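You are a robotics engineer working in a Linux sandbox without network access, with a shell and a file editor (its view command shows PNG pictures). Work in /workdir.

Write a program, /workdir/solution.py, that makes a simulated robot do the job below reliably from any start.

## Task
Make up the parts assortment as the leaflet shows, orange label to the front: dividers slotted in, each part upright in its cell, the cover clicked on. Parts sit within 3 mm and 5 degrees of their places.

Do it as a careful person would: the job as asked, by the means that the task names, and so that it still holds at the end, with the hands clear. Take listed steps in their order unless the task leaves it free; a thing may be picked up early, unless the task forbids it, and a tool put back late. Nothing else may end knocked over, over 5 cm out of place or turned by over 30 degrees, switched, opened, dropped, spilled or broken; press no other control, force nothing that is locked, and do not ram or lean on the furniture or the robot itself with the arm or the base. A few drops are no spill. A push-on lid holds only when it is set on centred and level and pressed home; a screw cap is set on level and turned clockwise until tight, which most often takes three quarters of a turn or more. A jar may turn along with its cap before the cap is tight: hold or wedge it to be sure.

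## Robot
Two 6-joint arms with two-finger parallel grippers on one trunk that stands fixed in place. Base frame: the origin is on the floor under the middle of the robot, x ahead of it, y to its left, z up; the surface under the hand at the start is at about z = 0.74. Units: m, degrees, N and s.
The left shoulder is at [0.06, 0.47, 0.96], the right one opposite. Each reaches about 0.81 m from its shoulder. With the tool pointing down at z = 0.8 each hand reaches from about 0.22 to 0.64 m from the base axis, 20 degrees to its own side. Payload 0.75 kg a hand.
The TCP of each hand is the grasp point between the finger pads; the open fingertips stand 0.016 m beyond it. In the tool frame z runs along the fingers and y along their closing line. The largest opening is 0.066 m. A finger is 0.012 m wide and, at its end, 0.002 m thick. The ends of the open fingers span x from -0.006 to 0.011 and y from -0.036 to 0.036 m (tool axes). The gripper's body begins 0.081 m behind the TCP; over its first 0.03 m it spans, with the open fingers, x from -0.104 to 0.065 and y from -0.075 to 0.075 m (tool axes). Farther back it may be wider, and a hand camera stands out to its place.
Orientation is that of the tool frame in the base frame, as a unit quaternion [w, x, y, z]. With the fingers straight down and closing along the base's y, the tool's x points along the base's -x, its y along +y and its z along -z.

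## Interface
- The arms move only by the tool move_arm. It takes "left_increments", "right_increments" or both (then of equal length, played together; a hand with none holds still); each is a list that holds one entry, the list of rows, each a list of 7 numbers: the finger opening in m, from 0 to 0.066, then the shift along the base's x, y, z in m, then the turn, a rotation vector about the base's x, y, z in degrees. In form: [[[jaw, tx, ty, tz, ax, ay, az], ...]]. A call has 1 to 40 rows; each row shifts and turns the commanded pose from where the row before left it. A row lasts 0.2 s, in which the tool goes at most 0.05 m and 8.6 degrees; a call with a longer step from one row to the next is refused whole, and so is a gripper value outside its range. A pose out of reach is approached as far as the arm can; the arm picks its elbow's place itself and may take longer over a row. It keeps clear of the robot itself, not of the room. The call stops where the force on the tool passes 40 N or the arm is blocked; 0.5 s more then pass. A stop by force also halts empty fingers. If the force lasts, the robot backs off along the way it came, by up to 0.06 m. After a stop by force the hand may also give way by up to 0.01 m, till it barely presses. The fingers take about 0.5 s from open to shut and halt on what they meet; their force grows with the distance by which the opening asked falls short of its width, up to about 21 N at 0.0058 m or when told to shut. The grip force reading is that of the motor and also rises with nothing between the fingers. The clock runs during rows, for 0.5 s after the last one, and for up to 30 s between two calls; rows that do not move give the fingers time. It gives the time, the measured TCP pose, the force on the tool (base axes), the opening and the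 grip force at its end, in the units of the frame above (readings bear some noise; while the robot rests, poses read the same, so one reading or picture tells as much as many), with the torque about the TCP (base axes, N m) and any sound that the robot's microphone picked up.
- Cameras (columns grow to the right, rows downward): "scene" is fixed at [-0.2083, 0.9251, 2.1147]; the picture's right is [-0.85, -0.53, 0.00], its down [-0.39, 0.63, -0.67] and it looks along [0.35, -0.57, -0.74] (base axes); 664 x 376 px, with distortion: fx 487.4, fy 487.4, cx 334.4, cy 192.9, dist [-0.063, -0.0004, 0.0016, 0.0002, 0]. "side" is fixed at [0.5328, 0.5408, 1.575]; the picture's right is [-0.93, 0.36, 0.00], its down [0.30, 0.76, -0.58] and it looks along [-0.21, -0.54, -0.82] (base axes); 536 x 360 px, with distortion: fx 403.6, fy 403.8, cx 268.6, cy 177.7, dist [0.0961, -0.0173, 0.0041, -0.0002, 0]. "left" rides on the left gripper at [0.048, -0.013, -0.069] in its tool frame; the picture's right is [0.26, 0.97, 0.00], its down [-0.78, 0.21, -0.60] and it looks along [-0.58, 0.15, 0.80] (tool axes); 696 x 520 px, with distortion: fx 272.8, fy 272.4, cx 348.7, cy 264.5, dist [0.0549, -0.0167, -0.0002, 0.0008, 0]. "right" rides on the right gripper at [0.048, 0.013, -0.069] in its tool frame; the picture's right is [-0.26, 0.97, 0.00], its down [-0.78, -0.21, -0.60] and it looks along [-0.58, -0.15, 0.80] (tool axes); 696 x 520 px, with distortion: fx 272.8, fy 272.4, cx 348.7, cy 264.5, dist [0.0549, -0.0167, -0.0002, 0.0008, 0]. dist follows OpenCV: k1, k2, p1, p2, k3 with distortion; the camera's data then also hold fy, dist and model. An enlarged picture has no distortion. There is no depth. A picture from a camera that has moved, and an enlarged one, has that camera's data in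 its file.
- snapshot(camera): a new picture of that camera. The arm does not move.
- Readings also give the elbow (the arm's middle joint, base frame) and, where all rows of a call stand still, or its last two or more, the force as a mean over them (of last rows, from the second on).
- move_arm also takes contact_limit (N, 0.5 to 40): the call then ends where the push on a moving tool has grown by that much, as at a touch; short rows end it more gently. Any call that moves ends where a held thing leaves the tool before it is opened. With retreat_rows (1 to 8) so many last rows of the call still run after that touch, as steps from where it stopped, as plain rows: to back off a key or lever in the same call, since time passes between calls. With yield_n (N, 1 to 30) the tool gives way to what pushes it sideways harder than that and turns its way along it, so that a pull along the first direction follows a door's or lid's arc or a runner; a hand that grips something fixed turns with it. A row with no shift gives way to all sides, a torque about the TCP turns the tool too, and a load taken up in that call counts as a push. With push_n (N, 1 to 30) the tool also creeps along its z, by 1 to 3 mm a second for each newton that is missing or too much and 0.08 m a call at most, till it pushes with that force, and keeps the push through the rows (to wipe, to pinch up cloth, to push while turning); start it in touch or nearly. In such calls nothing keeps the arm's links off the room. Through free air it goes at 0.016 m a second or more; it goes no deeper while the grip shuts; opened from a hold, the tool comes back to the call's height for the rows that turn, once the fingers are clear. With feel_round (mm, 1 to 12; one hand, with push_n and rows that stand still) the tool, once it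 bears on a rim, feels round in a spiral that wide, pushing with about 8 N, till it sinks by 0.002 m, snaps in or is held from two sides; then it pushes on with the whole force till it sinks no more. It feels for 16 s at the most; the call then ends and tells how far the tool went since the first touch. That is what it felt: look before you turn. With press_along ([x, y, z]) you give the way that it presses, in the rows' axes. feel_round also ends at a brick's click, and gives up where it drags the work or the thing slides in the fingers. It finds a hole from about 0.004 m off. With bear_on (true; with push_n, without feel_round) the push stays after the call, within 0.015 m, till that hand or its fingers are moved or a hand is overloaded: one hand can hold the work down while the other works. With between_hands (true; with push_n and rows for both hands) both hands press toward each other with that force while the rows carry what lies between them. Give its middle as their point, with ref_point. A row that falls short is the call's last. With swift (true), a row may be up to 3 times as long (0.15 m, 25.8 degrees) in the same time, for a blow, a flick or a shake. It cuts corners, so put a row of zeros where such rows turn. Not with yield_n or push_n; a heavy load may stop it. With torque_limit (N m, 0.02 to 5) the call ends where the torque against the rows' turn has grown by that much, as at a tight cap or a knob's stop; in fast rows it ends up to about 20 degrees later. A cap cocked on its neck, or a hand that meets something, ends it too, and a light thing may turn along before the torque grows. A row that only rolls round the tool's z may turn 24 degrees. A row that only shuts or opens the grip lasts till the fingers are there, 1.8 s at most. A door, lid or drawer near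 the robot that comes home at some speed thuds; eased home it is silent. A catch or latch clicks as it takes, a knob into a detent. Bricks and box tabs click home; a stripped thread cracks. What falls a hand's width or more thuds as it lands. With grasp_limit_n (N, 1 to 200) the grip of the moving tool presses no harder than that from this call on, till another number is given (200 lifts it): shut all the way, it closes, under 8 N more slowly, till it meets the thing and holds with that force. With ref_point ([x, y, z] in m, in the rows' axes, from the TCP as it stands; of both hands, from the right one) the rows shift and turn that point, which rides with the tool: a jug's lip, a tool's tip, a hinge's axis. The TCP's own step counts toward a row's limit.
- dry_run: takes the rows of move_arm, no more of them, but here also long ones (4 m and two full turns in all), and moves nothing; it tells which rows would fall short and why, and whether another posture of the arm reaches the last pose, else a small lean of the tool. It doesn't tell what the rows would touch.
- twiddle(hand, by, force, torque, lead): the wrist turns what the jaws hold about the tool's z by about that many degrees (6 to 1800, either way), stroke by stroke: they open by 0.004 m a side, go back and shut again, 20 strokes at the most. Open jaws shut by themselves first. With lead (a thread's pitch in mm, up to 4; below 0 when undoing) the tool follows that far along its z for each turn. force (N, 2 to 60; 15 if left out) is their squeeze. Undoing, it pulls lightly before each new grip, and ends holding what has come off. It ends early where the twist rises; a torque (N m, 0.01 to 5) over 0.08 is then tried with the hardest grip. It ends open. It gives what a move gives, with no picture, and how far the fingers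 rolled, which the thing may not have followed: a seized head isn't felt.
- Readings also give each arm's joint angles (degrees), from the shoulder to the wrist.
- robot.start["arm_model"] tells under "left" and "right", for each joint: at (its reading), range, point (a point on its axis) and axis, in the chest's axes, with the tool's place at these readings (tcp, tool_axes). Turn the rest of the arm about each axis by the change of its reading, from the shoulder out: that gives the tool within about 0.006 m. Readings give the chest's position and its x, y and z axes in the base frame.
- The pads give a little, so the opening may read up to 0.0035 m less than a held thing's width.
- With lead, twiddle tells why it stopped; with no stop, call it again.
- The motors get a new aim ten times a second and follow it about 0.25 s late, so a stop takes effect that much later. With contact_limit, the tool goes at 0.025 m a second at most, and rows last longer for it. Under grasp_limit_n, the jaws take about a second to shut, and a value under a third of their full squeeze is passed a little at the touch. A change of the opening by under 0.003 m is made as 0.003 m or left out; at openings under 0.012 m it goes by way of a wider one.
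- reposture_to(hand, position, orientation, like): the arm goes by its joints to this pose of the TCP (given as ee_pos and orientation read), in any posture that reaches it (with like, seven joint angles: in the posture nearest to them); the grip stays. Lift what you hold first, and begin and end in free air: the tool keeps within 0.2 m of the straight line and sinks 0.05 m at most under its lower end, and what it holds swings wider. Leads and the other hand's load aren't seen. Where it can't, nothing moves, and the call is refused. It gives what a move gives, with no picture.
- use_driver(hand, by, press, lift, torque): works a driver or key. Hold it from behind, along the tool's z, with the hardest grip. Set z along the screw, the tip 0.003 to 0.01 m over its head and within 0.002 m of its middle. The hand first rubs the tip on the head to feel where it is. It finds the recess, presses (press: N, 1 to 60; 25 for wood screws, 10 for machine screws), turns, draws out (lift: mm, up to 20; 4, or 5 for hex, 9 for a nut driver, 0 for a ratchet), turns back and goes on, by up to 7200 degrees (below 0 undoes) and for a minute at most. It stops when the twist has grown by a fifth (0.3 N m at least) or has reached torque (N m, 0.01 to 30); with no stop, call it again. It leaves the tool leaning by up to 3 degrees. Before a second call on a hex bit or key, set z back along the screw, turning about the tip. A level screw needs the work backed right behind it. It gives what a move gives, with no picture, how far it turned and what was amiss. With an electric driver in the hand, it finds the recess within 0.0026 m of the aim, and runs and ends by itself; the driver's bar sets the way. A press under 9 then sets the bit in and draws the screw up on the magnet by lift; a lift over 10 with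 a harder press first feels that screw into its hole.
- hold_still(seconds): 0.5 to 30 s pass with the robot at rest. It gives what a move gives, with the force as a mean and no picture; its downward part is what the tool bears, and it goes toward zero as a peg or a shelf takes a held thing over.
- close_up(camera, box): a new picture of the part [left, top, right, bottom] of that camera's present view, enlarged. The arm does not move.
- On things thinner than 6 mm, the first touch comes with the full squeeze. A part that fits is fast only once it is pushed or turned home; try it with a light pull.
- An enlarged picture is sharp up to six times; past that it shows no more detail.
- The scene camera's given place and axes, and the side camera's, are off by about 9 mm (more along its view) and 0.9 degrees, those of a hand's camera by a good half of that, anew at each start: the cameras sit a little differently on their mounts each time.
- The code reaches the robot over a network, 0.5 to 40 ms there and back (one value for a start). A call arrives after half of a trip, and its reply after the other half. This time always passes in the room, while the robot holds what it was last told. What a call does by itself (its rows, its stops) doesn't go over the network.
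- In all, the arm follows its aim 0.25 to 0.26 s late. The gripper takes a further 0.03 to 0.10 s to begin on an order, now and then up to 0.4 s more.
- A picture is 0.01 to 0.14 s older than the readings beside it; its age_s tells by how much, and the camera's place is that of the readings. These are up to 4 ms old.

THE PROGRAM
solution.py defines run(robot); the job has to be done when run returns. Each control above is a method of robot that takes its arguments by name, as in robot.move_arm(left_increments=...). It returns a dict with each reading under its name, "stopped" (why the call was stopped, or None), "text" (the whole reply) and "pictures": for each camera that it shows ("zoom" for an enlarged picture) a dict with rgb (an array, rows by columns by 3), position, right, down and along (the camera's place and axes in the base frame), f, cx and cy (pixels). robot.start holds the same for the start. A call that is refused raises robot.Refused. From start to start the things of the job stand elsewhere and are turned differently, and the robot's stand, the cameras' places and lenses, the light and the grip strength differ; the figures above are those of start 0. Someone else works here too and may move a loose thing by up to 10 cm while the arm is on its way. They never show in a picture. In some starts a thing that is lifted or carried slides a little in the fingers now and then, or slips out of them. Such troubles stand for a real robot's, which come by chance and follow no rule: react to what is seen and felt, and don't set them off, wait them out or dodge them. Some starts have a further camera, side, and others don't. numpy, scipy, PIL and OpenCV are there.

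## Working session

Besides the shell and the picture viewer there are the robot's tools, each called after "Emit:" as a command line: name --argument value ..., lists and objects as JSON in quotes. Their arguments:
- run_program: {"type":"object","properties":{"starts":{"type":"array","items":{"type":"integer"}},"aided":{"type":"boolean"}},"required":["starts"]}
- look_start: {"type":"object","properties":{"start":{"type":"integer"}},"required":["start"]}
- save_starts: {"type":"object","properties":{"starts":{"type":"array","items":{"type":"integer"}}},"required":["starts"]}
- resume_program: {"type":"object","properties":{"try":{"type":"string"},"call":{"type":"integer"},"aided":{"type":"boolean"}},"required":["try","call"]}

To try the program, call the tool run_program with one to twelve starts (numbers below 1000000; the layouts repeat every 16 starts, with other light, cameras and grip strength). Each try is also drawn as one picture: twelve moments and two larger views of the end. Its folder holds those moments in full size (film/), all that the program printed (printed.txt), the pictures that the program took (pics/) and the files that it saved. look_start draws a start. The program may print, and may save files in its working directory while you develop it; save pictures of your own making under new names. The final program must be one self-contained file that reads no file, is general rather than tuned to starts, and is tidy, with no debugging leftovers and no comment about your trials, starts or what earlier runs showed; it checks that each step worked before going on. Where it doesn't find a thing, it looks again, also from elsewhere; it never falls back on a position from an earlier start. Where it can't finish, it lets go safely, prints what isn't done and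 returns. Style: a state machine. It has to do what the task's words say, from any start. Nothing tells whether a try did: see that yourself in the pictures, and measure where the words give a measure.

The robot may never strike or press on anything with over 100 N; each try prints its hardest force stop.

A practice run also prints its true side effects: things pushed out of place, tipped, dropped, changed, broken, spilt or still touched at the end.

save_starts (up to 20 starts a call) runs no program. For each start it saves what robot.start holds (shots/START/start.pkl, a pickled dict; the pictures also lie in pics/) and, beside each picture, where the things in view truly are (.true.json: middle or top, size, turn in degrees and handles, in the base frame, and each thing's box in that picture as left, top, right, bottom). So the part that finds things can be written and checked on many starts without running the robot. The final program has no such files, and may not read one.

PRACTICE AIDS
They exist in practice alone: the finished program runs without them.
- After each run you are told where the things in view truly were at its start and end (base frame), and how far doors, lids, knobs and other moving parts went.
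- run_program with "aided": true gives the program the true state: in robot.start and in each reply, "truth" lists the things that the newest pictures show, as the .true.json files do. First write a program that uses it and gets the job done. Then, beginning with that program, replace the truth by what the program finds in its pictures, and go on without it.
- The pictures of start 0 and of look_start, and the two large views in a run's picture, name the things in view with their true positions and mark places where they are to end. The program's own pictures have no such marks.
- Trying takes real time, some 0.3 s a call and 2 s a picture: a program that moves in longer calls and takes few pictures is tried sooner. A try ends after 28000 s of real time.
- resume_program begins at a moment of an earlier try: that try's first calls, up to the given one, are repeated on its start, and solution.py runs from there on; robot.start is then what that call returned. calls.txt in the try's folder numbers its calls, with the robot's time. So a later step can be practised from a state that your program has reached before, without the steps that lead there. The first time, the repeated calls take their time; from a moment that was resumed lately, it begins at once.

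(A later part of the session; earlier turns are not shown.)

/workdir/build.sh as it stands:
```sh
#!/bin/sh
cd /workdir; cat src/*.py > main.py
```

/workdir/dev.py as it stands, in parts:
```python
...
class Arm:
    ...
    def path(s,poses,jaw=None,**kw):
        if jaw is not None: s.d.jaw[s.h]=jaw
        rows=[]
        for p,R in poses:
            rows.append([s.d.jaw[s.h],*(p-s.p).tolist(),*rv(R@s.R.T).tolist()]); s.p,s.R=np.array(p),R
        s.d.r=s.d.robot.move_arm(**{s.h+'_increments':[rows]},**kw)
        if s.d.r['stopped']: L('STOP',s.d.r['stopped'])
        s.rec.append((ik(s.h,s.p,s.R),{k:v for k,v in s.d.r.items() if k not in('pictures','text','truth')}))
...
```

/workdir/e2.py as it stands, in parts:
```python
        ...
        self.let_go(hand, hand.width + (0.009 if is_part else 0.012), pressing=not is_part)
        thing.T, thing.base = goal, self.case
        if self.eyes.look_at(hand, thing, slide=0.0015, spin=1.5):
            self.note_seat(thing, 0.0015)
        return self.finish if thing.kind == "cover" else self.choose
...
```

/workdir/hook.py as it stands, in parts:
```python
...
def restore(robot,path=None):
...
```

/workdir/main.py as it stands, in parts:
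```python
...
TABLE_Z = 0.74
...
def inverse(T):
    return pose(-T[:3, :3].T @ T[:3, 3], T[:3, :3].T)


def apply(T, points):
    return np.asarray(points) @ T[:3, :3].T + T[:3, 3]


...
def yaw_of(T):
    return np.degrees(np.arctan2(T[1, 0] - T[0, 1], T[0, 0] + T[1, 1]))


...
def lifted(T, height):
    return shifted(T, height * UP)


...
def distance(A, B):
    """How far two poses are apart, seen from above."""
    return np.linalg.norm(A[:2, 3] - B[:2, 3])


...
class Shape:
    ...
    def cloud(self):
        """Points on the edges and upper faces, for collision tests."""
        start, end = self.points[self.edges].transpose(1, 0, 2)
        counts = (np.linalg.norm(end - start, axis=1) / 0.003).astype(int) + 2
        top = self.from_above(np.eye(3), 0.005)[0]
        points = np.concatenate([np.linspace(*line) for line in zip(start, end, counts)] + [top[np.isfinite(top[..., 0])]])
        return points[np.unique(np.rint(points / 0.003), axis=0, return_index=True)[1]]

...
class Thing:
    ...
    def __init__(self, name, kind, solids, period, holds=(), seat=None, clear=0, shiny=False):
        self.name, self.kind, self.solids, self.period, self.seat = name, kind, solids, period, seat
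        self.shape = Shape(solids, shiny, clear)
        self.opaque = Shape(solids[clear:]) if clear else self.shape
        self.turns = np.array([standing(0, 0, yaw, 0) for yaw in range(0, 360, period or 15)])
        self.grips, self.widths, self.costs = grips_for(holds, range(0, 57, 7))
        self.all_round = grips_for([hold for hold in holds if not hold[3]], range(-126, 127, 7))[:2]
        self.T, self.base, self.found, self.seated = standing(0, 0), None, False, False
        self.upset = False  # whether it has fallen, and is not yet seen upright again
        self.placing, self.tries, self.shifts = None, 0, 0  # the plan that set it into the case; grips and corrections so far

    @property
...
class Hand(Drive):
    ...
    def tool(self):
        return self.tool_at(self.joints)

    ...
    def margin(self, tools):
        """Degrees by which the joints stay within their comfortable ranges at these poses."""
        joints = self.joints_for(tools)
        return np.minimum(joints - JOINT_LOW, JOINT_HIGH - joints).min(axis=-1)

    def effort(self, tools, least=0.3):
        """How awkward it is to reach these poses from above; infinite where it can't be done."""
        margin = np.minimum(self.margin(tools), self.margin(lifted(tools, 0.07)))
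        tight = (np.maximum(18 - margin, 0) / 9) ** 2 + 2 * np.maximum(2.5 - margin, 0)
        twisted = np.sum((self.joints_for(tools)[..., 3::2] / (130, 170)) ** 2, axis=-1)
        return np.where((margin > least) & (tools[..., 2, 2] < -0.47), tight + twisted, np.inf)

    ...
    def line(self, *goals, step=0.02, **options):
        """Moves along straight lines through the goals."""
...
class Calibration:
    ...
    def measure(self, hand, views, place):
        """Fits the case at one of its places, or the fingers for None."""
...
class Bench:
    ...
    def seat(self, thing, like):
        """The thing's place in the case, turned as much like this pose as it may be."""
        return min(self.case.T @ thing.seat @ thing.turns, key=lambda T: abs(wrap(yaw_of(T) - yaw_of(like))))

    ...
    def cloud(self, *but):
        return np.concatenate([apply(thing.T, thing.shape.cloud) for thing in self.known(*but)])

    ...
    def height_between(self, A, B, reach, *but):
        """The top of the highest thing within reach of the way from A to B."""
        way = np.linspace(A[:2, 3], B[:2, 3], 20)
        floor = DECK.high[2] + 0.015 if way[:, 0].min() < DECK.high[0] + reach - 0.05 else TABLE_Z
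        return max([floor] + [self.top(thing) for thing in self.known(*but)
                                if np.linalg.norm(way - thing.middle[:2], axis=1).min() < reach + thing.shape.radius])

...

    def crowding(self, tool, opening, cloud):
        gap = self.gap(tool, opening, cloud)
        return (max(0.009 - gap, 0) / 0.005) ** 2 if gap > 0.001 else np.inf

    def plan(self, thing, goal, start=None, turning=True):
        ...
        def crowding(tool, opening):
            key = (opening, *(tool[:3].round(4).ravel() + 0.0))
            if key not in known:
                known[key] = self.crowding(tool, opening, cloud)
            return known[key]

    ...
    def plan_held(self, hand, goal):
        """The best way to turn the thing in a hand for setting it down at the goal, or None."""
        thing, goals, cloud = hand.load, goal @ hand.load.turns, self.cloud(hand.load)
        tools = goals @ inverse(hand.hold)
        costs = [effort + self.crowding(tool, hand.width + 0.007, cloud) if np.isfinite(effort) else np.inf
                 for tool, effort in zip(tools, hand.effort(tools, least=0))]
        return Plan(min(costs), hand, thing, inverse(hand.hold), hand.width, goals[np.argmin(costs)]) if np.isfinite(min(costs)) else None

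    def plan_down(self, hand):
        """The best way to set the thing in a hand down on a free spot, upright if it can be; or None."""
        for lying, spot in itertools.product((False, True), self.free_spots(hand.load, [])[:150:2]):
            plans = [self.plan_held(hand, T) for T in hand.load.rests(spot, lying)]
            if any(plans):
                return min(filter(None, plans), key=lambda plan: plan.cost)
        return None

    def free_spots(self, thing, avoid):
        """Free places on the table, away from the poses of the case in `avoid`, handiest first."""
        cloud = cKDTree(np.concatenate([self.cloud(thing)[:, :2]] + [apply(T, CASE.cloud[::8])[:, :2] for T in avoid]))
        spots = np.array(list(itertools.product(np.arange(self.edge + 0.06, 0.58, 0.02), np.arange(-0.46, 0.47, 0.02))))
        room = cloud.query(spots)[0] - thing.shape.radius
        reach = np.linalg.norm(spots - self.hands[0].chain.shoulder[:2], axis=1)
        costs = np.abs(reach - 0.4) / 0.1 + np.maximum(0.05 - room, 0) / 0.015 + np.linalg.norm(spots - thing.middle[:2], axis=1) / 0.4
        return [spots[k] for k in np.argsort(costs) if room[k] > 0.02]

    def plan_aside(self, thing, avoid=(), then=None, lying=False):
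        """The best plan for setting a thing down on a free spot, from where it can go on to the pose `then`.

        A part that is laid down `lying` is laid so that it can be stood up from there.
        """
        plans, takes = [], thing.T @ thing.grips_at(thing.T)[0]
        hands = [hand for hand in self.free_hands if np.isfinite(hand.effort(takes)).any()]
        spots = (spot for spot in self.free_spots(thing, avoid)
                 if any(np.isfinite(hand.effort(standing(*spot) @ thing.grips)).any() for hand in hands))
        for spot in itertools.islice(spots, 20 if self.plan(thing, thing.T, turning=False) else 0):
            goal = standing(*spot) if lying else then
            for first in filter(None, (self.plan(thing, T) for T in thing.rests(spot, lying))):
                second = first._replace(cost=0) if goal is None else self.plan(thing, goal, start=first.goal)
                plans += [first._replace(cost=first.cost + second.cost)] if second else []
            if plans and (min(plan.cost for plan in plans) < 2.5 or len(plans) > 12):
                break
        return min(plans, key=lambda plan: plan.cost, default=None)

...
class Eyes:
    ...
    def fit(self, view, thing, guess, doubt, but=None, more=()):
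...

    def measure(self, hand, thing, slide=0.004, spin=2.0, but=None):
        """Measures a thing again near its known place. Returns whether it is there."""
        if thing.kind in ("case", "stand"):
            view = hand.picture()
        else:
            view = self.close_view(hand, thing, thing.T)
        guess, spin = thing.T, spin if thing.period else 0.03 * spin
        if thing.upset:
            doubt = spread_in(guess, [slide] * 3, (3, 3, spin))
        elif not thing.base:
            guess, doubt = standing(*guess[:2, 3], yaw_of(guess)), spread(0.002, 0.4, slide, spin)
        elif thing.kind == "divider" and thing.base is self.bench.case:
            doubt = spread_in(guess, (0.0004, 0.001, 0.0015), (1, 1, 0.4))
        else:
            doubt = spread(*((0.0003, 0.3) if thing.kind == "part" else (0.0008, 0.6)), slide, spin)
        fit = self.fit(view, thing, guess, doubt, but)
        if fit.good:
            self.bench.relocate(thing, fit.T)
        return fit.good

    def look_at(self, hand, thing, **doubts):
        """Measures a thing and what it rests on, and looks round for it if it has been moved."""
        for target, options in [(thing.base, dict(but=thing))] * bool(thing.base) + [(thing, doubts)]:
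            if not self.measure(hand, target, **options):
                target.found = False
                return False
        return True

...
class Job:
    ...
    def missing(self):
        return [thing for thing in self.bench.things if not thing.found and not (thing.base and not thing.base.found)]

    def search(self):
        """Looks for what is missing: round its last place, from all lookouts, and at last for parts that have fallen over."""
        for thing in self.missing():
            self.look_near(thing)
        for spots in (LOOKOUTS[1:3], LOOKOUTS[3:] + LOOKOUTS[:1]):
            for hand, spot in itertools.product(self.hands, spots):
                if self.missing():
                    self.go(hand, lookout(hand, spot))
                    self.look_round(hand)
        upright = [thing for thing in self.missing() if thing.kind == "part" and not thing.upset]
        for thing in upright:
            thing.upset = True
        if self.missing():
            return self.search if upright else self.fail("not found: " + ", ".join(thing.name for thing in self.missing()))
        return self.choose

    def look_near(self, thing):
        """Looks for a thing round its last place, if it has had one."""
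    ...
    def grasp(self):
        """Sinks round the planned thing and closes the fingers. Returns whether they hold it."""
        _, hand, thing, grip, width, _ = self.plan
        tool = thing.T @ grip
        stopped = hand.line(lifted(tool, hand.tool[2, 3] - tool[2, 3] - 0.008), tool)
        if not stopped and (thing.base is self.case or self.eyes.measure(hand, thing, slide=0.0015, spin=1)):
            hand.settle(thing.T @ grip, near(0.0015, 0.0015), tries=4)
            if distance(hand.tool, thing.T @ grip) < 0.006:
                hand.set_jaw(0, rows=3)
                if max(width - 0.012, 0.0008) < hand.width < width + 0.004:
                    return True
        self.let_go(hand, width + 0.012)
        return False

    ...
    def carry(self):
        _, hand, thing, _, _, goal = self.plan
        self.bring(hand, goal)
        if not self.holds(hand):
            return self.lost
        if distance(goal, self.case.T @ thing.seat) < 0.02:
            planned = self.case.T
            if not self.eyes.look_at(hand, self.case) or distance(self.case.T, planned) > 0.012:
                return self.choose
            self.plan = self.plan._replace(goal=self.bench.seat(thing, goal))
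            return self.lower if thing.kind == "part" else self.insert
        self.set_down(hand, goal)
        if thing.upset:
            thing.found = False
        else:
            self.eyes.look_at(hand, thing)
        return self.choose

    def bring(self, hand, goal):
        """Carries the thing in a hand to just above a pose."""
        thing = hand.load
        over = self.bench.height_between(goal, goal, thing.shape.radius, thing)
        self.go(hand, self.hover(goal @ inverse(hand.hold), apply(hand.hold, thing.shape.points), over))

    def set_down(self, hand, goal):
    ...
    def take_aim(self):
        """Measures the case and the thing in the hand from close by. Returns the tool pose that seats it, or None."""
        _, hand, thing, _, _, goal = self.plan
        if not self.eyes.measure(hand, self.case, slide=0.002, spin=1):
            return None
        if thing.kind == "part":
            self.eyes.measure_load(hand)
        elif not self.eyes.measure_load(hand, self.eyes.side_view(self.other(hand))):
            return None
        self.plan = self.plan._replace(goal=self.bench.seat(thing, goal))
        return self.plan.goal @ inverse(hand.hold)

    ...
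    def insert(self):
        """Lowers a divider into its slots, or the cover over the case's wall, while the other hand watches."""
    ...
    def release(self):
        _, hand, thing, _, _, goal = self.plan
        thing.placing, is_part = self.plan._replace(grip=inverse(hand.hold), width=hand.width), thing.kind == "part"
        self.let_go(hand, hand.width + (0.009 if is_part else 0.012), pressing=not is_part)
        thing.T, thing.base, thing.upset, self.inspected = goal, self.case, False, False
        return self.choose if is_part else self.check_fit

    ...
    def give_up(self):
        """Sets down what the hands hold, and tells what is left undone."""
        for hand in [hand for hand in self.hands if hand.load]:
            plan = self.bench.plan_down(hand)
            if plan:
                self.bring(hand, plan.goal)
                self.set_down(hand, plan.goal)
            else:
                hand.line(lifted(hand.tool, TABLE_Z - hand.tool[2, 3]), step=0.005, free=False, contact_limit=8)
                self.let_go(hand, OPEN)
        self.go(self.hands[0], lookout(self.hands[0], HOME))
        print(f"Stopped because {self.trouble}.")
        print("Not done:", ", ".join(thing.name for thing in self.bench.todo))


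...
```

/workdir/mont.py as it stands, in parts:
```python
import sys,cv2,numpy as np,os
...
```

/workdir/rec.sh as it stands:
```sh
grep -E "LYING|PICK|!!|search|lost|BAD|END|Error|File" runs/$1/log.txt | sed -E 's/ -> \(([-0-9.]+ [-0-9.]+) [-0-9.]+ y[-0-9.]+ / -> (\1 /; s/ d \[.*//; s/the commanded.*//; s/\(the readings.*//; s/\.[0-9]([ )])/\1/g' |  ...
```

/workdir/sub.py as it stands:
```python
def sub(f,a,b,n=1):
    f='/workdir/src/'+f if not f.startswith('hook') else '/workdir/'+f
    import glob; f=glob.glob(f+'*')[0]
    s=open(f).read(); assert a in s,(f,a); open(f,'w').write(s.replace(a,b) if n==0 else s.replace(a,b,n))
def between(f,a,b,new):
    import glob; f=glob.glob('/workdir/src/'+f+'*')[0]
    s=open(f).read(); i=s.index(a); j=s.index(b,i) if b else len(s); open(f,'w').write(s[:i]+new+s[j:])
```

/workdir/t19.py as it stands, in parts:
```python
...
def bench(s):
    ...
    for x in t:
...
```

```bash
cd /workdir; sh rec.sh 040_start55 | tail -32; echo; sh rec.sh 040_start59 | tail -24; echo;  tail -22 runs/040_start63/log.txt | cut -c1-160
```

```text
PICK 65 t145 pink capacitor left pitch 0 cost 1 (348 77 -1 y-39 t0) -> (456 460 t0)
PICK 84 t167 copper choke left pitch 21 cost 1 (396 -82 -0 y-1 t0) -> (356 160 t0)
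PICK 119 t209 white divider right pitch 14 cost 2 (393 -222 5 y-86 t0) -> (417 -0 t0)
   fit 145 load white divider e0.42 c0.82 v0.92 n286 BAD (416 -1 13 y-89 t0)
   fit 145 load white divider e0.42 c0.82 v0.92 n288 BAD (416 -1 13 y-89 t0)
   fit 145 load white divider e0.41 c0.82 v0.92 n289 BAD (416 -1 13 y-89 t0)
   fit 145 load white divider e0.42 c0.82 v0.92 n294 BAD (416 -1 13 y-89 t0)
   fit 145 load white divider e0.17 c0.57 v0.53 n230 BAD (416 -17 16 y-90 t55)
   fit 145 load white divider e0.19 c0.31 v0.83 n203 BAD (416 0 27 y-89 t49)
PICK 151 t251 white divider right pitch 1 cost 1 (425 -218 4 y-86 t0) -> (365 -0 t0)
   fit 193 load white divider e0.44 c0.78 v0.90 n287 BAD (366 -1 16 y-89 t0)
   fit 193 load white divider e0.44 c0.78 v0.90 n287 BAD (366 -1 16 y-89 t0)
   fit 193 load white divider e0.44 c0.78 v0.90 n288 BAD (366 -1 16 y-89 t0)
   fit 193 load white divider e0.44 c0.78 v0.90 n283 BAD (366 -1 16 y-89 t0)
   fit 193 load white divider e0.25 c0.73 v0.87 n283 BAD (366 0 18 y-90 t4)
   fit 193 load white divider e0.19 c0.52 v0.87 n276 BAD (366 -6 22 y-88 t25)
PICK 199 t322 orange divider right pitch 0 cost 1 (457 -216 4 y-85 t0) -> (392 -28 t0)
PICK 229 t359 orange divider right pitch 14 cost 3 (487 -214 5 y-85 t0) -> (393 24 t0)
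PICK 263 t401 yellow transformer left pitch 21 cost 4 (570 194 -1 y-37 t0) -> (445 -54 t0)
PICK 284 t422 yellow transformer left pitch 28 cost 4 (476 198 0 y-90 t0) -> (445 -54 t0)
PICK 307 t448 red spool left pitch 14 cost 1 (534 356 0 y1 t0) -> (443 -0 t0)
PICK 338 t480 silver capacitor left pitch 35 cost 3 (745 366 -2 y-165 t0) -> (443 54 t0)
   fit 355 measure case e0.51 c0.41 v0.70 n296 BAD (392 1 0 y-89 t0)
   fit 362 measure case e0.51 c0.43 v0.70 n281 BAD (392 1 0 y-88 t0)
   fit 369 measure case e0.53 c0.42 v0.70 n284 BAD (392 1 0 y-88 t0)
   fit 376 measure case e0.51 c0.42 v0.70 n283 BAD (392 1 0 y-88 t0)
   fit 383 measure case e0.51 c0.41 v0.70 n283 BAD (392 1 0 y-88 t0)
   fit 391 measure case e0.52 c0.42 v0.70 n277 BAD (392 1 0 y-89 t0)
   fit 398 measure case e0.52 c0.40 v0.70 n278 BAD (392 1 0 y-88 t0)
   fit 405 measure case e0.52 c0.42 v0.71 n303 BAD (392 1 0 y-89 t0)
   fit 412 measure case e0.52 c0.41 v0.70 n292 BAD (392 0 -0 y-89 t0)
END 421 calls 234 fits 605s real 86s cpu the silver capacitor could not be brought to its place

PICK 317 t435 red spool left pitch 7 cost 1 (439 315 -0 y-2 t0) -> (386 -2 t0)
PICK 341 t461 silver capacitor left pitch 7 cost 0 (341 209 -2 y109 t0) -> (384 53 t0)
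PICK 364 t485 pink capacitor left pitch 7 cost 2 (345 319 0 y59 t0) -> (337 -57 t0)
PICK 389 t519 copper choke left pitch 0 cost 1 (485 193 -1 y0 t0) -> (334 -2 t0)
PICK 413 t547 green lamp left pitch 14 cost 1 (621 302 -0 y0 t0) -> (333 53 t0)
   fit 427 load green lamp e0.47 c0.45 v1.00 n368 BAD (335 51 8 y-12 t0)
   fit 427 load green lamp e0.46 c0.44 v1.00 n372 BAD (335 51 8 y-10 t0)
   fit 427 load green lamp e0.46 c0.45 v1.00 n370 BAD (335 51 8 y-11 t0)
   fit 427 load green lamp e0.41 c0.39 v0.99 n335 BAD (340 48 8 y-21 t11)
   fit 427 load green lamp e0.31 c0.53 v0.89 n347 BAD (323 56 3 y-10 t30)
PICK 434 t581 gold heat sink left pitch 0 cost 1 (455 401 -1 y18 t0) -> (283 51 t0)
PICK 473 t623 cream rheostat left pitch 21 cost 4 (615 139 0 y1 t0) -> (284 -2 t0)
PICK 493 t643 cream rheostat left pitch 0 cost 2 (404 258 1 y-60 t0) -> (284 -2 t0)
PICK 515 t678 black knob right pitch 42 cost 7 (613 -15 -1 y-3 t0) -> (285 -57 t0)
   fit 535 measure case e0.54 c0.26 v0.07 n230 BAD (335 -5 0 y-88 t0)
   fit 542 measure case e0.54 c0.25 v0.07 n222 BAD (335 -5 0 y-88 t0)
   fit 549 measure case e0.54 c0.28 v0.08 n217 BAD (335 -6 0 y-88 t0)
   fit 558 measure case e0.52 c0.25 v0.07 n217 BAD (335 -5 0 y-88 t0)
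   fit 566 measure case e0.55 c0.25 v0.07 n222 BAD (335 -5 0 y-88 t0)
   fit 573 measure case e0.52 c0.27 v0.07 n225 BAD (335 -5 0 y-88 t0)
   fit 580 measure case e0.54 c0.25 v0.07 n215 BAD (335 -5 0 y-88 t0)
   fit 587 measure case e0.54 c0.26 v0.08 n212 BAD (334 -5 0 y-88 t0)
   fit 594 measure case e0.53 c0.27 v0.08 n222 BAD (335 -6 0 y-88 t0)
END 604 calls 288 fits 797s real 102s cpu the black knob could not be brought to its place

   fit 375 load gold heat sink e0.84 c0.47 v1.00 n1079 OK (287.1 32.7 6.9 y88.9 t0.6) d [ 0.19 -0.21  0.64 -0.13 -0.09  0.04]
   fit 375 load gold heat sink e0.84 c0.47 v1.00 n1078 OK (287.1 32.7 7.0 y88.9 t0.6) d [ 0.19 -0.21  0.66 -0.13 -0.09  0.03]
   trim 378 True [-1.9 0.2 -1.6] [1.1 -0.7 -1.8] [-1.2 2.0 0.3] [0.2 -0.7 0.6]
 release 378 t567
   jaw 379 44.0 -> 44.2 moved [ 0.11 -0.1   0.01]
   fit 382 measure case e0.76 c0.59 v0.51 n367 OK (335.8 -23.5 -0.2 y-91.0 t0.2) d [ 0.48 -0.49 -0.15  0.13  0.16  0.02]
   fit 383 measure gold heat sink e0.85 c0.67 v1.00 n996 OK (284.6 32.9 3.8 y88.9 t0.2) d [-1.09  0.52 -0.3   0.07 -0.09 -0.17]
  CHECK gold heat sink True [-1.1  0.5 -0.3  0.1 -0.1 -0.2]
PICK 383 t573 cream rheostat right pitch 28 cost 4.3 (523.0 1.6 0.6 y0.3 t0.3) -> (284.8 -22.7 4.0 y89.0 t0.2)
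   fit 386 measure cream rheostat e0.84 c0.90 v1.00 n207 OK (523.1 1.1 0.6 y0.3 t0.2) d [ 0.09 -0.51  0.64 -0.08 -0.14 -0.  ]
   fit 388 measure cream rheostat e0.82 c0.88 v1.00 n222 OK (523.2 0.7 0.5 y0.2 t0.3) d [ 0.15 -0.38  0.46 -0.31  0.1  -0.08]
   settle 390 True [0.0 1.2 2.1|0.2] [0.4 1.6 1.0|0.0] [1.2 -0.0 1.5|0.2]
   jaw 391 0.0 -> 37.1 moved [0.06 0.11 0.09]
   settle 393 True [0.0 0.0 35.0|0.0] [0.5 1.6 6.7|-0.2] [1.3 -0.2 3.1|-0.0]
   fit 394 load cream rheostat e0.79 c0.83 v1.00 n221 OK (521.2 1.6 32.5 y-0.2 t0.9) d [ 0.24 -0.14  0.17 -0.13  0.27 -0.47]
   fit 394 load cream rheostat e0.78 c0.83 v1.00 n221 OK (521.2 1.6 32.5 y-0.5 t0.9) d [ 0.23 -0.14  0.16 -0.14  0.28 -0.72]
 give_up 394 t585
   !! 395 stopped in row 1 (right hand): the force on the tool changed by as much as was asked; the commanded pose now lies on the row's line, as far along as t
   line 395 stopped in row 1 (right hand): the force on the tool changed by as much as was asked; the commanded pose now lies on the row's line, as far along as
   relax 396 moved [1.05 0.62 3.04]
   jaw 397 66.0 -> 66.0 moved [1.11 0.45 3.01]
END 400 calls 202 fits 592s real 77s cpu the cream rheostat can't be brought to its place
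```

```bash
cd /workdir && python3 - <<'EOF'
import os,sys,numpy as np
os.chdir('/tmp'); sys.path.insert(0,'/workdir'); import hook; os.chdir('/workdir')
M=hook.M
job=hook.restore(None,'/workdir/runs/040_start63/state/394.z'); b=job.bench; h=job.hands[1]; th=h.load
goals=b.case.T@th.seat@th.turns; tools=goals@M.inverse(h.hold); cl=b.cloud(th)
for T,e in zip(tools,h.effort(tools,least=0)):
    print('%.0f:%.1f/%.1f/%.1f'%(M.yaw_of(T@h.hold),e,b.gap(T,h.width+.007,cl)*1e3,h.margin(T)),end='  ')
print(M.apply(h.hold,[0,0,0.024])*1e3)
EOF
python3 mont.py my/m.png 3 0.66 runs/040_start55/dbg/362_case.jpg runs/040_start59/dbg/542_case.jpg runs/040_start55/dbg/145_white.jpg
```

```text
-91:0.6/-17.3/17.3  -76:0.5/-17.7/21.7  -61:0.5/-9.9/25.8  -46:0.4/-0.7/28.4  -31:0.4/-8.9/18.2  -16:1.5/-17.5/8.2  -1:inf/-17.8/-1.0  14:inf/-9.8/-6.8  29:inf/-1.6/-4.5  44:2.8/-1.4/3.6  59:0.7/-1.7/13.3  74:0.4/-2.3/23.4  89:0.5/0.0/27.7  104:0.5/-1.0/23.7  119:0.6/-1.6/19.5  134:0.8/-1.0/15.1  149:1.4/-1.2/10.6  164:2.5/-0.9/6.4  179:4.5/-0.5/2.3  -166:inf/-2.2/-10.2  -151:7.8/-1.2/0.9  -136:3.1/-1.6/4.5  -121:1.9/-1.4/8.4  -106:1.0/-8.5/12.8  [ 0.45 -0.31  7.01]
```

View /workdir/my/m.png

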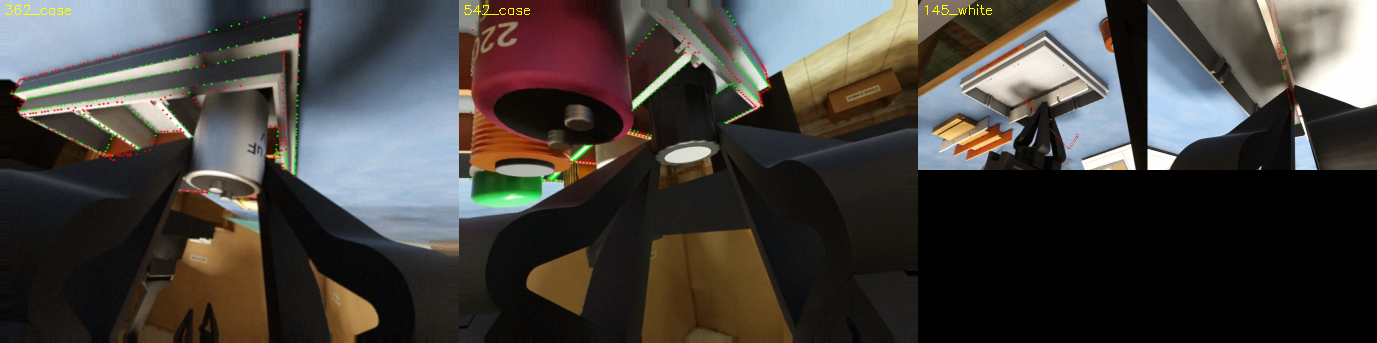

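```bash
cd /workdir && cat > /tmp/e7.py <<'EOF'
from sub import *
sub('20','''        self.upset = False  # whether it has fallen, and is not yet seen upright again
''','''        self.upset = False  # whether it has fallen, and is not yet seen upright again
        self.unmoved = False  # whether it was missed and then found in the same place: it is hard to see
''')
sub('70','''    def measure(self, hand, thing, slide=0.004, spin=2.0, but=None):
        """Measures a thing again near its known place. Returns whether it is there."""
''','''    def measure(self, hand, thing, slide=0.004, spin=2.0, but=None, just_seen=False):
        """Measures a thing again near its known place. Returns whether it is there."""
''')
sub('70','''        fit = self.fit(view, thing, guess, doubt, but)
        if fit.good:
''','''        fit = self.fit(view, thing, guess, doubt, but)
        fit.good |= (just_seen or thing.unmoved) and fit.score > 0.33 and distance(guess, fit.T) < 2 * slide
        if fit.good:
''')
sub('80','if not self.eyes.measure(hand, self.case, slide=0.002, spin=1):','if not self.eyes.measure(hand, self.case, slide=0.002, spin=1, just_seen=True):')
sub('80','self.eyes.measure(hand, thing, slide=0.0015, spin=1)):','self.eyes.measure(hand, thing, slide=0.0015, spin=1, just_seen=True)):')
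sub('80','''        for thing in self.missing():
            self.look_near(thing)
''','''        for thing, T in [(thing, thing.T) for thing in self.missing()]:
            self.look_near(thing)
            thing.unmoved = thing.found and distance(T, thing.T) < 0.008
''')
sub('80','''            if not self.eyes.look_at(hand, self.case) or distance(self.case.T, planned) > 0.012:
                return self.choose
''','''            if not self.eyes.look_at(hand, self.case) or distance(self.case.T, planned) > 0.012:
                thing.tries += 1
                return self.choose
''')
sub('80','''        thing.T, thing.base, thing.upset, self.inspected = goal, self.case, False, False
''','''        thing.T, thing.base = goal, self.case
        thing.upset = thing.unmoved = self.case.unmoved = self.inspected = False
''')
sub('60','''    def crowding(self, tool, opening, cloud):
        gap = self.gap(tool, opening, cloud)
        return (max(0.009 - gap, 0) / 0.005) ** 2 if gap > 0.001 else np.inf
''','''    def crowding(self, tool, opening, cloud, least=0.001):
        """What it costs that the gripper comes near to things; infinite if it leaves less than the least gap."""
        gap = self.gap(tool, opening, cloud)
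        return (max(0.009 - gap, 0) / 0.005) ** 2 if gap > least else np.inf
''')
sub('60','self.crowding(tool, hand.width + 0.007, cloud) if','self.crowding(tool, hand.width + 0.007, cloud, least=-0.0015) if')
sub('60','self.free_spots(hand.load, [])[:150:2]','self.free_spots(hand.load, hand)[:120]')
sub('60','''    def free_spots(self, thing, avoid):
        """Free places on the table, away from the poses of the case in `avoid`, handiest first."""
''','''    def free_spots(self, thing, hand, avoid=()):
        """Free places on the table, away from the poses of the case in `avoid`, the handiest for a hand first."""
''')
sub('60','spots - self.hands[0].chain.shoulder[:2]','spots - hand.chain.shoulder[:2]')
sub('60','for spot in self.free_spots(thing, avoid)','for spot in self.free_spots(thing, self.hands[thing.kind == "cover"], avoid)')
sub('80','''                hand.line(lifted(hand.tool, TABLE_Z - hand.tool[2, 3]), step=0.005, free=False, contact_limit=8)
''','''                thing = hand.load
                below = self.bench.height_between(thing.T, thing.T, 0, thing)
                hand.line(lifted(hand.tool, min(below - apply(thing.T, thing.shape.points)[:, 2].min(), 0)), step=0.005, free=False)
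''')
EOF
python3 /tmp/e7.py && sh build.sh && grep -n "free_spots" *.py | grep -v "^main" | cut -c1-80; for s in 52 53 54 56 57 58 60 61 62; do echo $s $(grep -c "^PICK" runs/040_start$s/log.txt) adj $(grep -c "^ADJUST" runs/040_start$s/log.txt) srch $(grep -c " search" runs/040_start$s/log.txt) lost $(grep -c " lost" runs/040_start$s/log.txt) wd $(grep -c " withdraw" runs/040_start$s/log.txt) badm $(grep "measure" runs/040_start$s/log.txt | grep -c BAD); done; grep -h "measure" runs/040_*/log.txt runs/035_*/log.txt | awk '{for(i=1;i<=NF;i++) if($i ~ /^e0\./){print $4, substr($i,2,3); break}}' | sort | uniq -c | awk '$3<0.65{printf "%s:%s:%s ",$2,$3,$1}'
```

```text
e3.py:13:        for spot in self.free_spots(thing, avoid):
e3.py:18:        spots = (spot for spot in self.free_spots(thing, avoid)
ex6.py:14:            sp=b.free_spots(th,[]); sp=sp[int(rng.integers(min(40,len(
52 17 adj 3 srch 1 lost 0 wd 0 badm 0
53 18 adj 1 srch 2 lost 1 wd 0 badm 0
54 16 adj 3 srch 1 lost 0 wd 0 badm 0
56 14 adj 7 srch 1 lost 0 wd 0 badm 0
57 17 adj 4 srch 2 lost 0 wd 0 badm 1
58 18 adj 1 srch 2 lost 0 wd 0 badm 1
60 15 adj 2 srch 2 lost 0 wd 0 badm 1
61 14 adj 1 srch 1 lost 0 wd 0 badm 0
62 15 adj 1 srch 1 lost 0 wd 1 badm 1
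black:0.0:1 black:0.6:43 case:0.3:1 case:0.5:34 case:0.6:64 copper:0.6:1 cover:0.1:1 cover:0.6:3 cream:0.6:9 green:0.4:3 green:0.5:23 green:0.6:18 orange:0.5:2 orange:0.6:9 pink:0.0:1 silver:0.0:1 silver:0.1:1 silver:0.5:2 silver:0.6:24 white:0.4:7 white:0.5:12 white:0.6:27 yellow:0.0:1 yellow:0.6:8 
```

```bash
cd /workdir && sh rec.sh 040_start53 | grep -B2 -A4 " lost"; grep -h "measure case e0.3" runs/040_*/log.txt runs/035_*/log.txt | cut -c1-150; echo; grep -l "left the tool" runs/*/log.txt | while read f; do echo $f $(grep -E "^(PICK|ADJUST|DRAG)|left the tool" $f | grep -B1 "left the tool" | head -1 | awk '{print $1,$4,$5}') $(grep -E "^(PICK|ADJUST|DRAG)|left the tool" $f | grep -n "left the tool" | head -1 | cut -d: -f1); done | sed 's/runs.//; s/.log.txt//'
```

```text
PICK 295 t429 silver capacitor left pitch 0 cost 0 (416 280 -1 y29 t0) -> (404 74 t0)
   !! 303 stopped in row 5 (left hand): the held thing left the tool; 
 lost 303 t436
 search 306 t437
   LYING 310 silver capacitor [424. 280. 768.] e0.92 c0.80 v1.00 (420 281 -2 y29 t0) 13s
PICK 310 t455 silver capacitor left pitch 0 cost 0 (420 281 -2 y29 t0) -> (404 74 t0)
PICK 336 t486 pink capacitor left pitch 7 cost 1 (477 360 -1 y119 t0) -> (353 -35 t0)
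   fit 80 measure case e0.37 c0.22 v0.60 n346 BAD (529.5 -69.7 -0.0 y103.2 t0.1) d [-7.29 23.41 -0.02 -0.01 -0.07 -0.56]

008_start6 STOP row 4 1
027_start4 PICK yellow transformer 10
027_start6 PICK gold heat 19
033_start31 PICK yellow transformer 9
035_start46 PICK copper choke 2
036_start13 ADJUST red spool 11
037_start46 PICK copper choke 2
038_start3 PICK pink capacitor 5
040_start53 PICK silver capacitor 12
```

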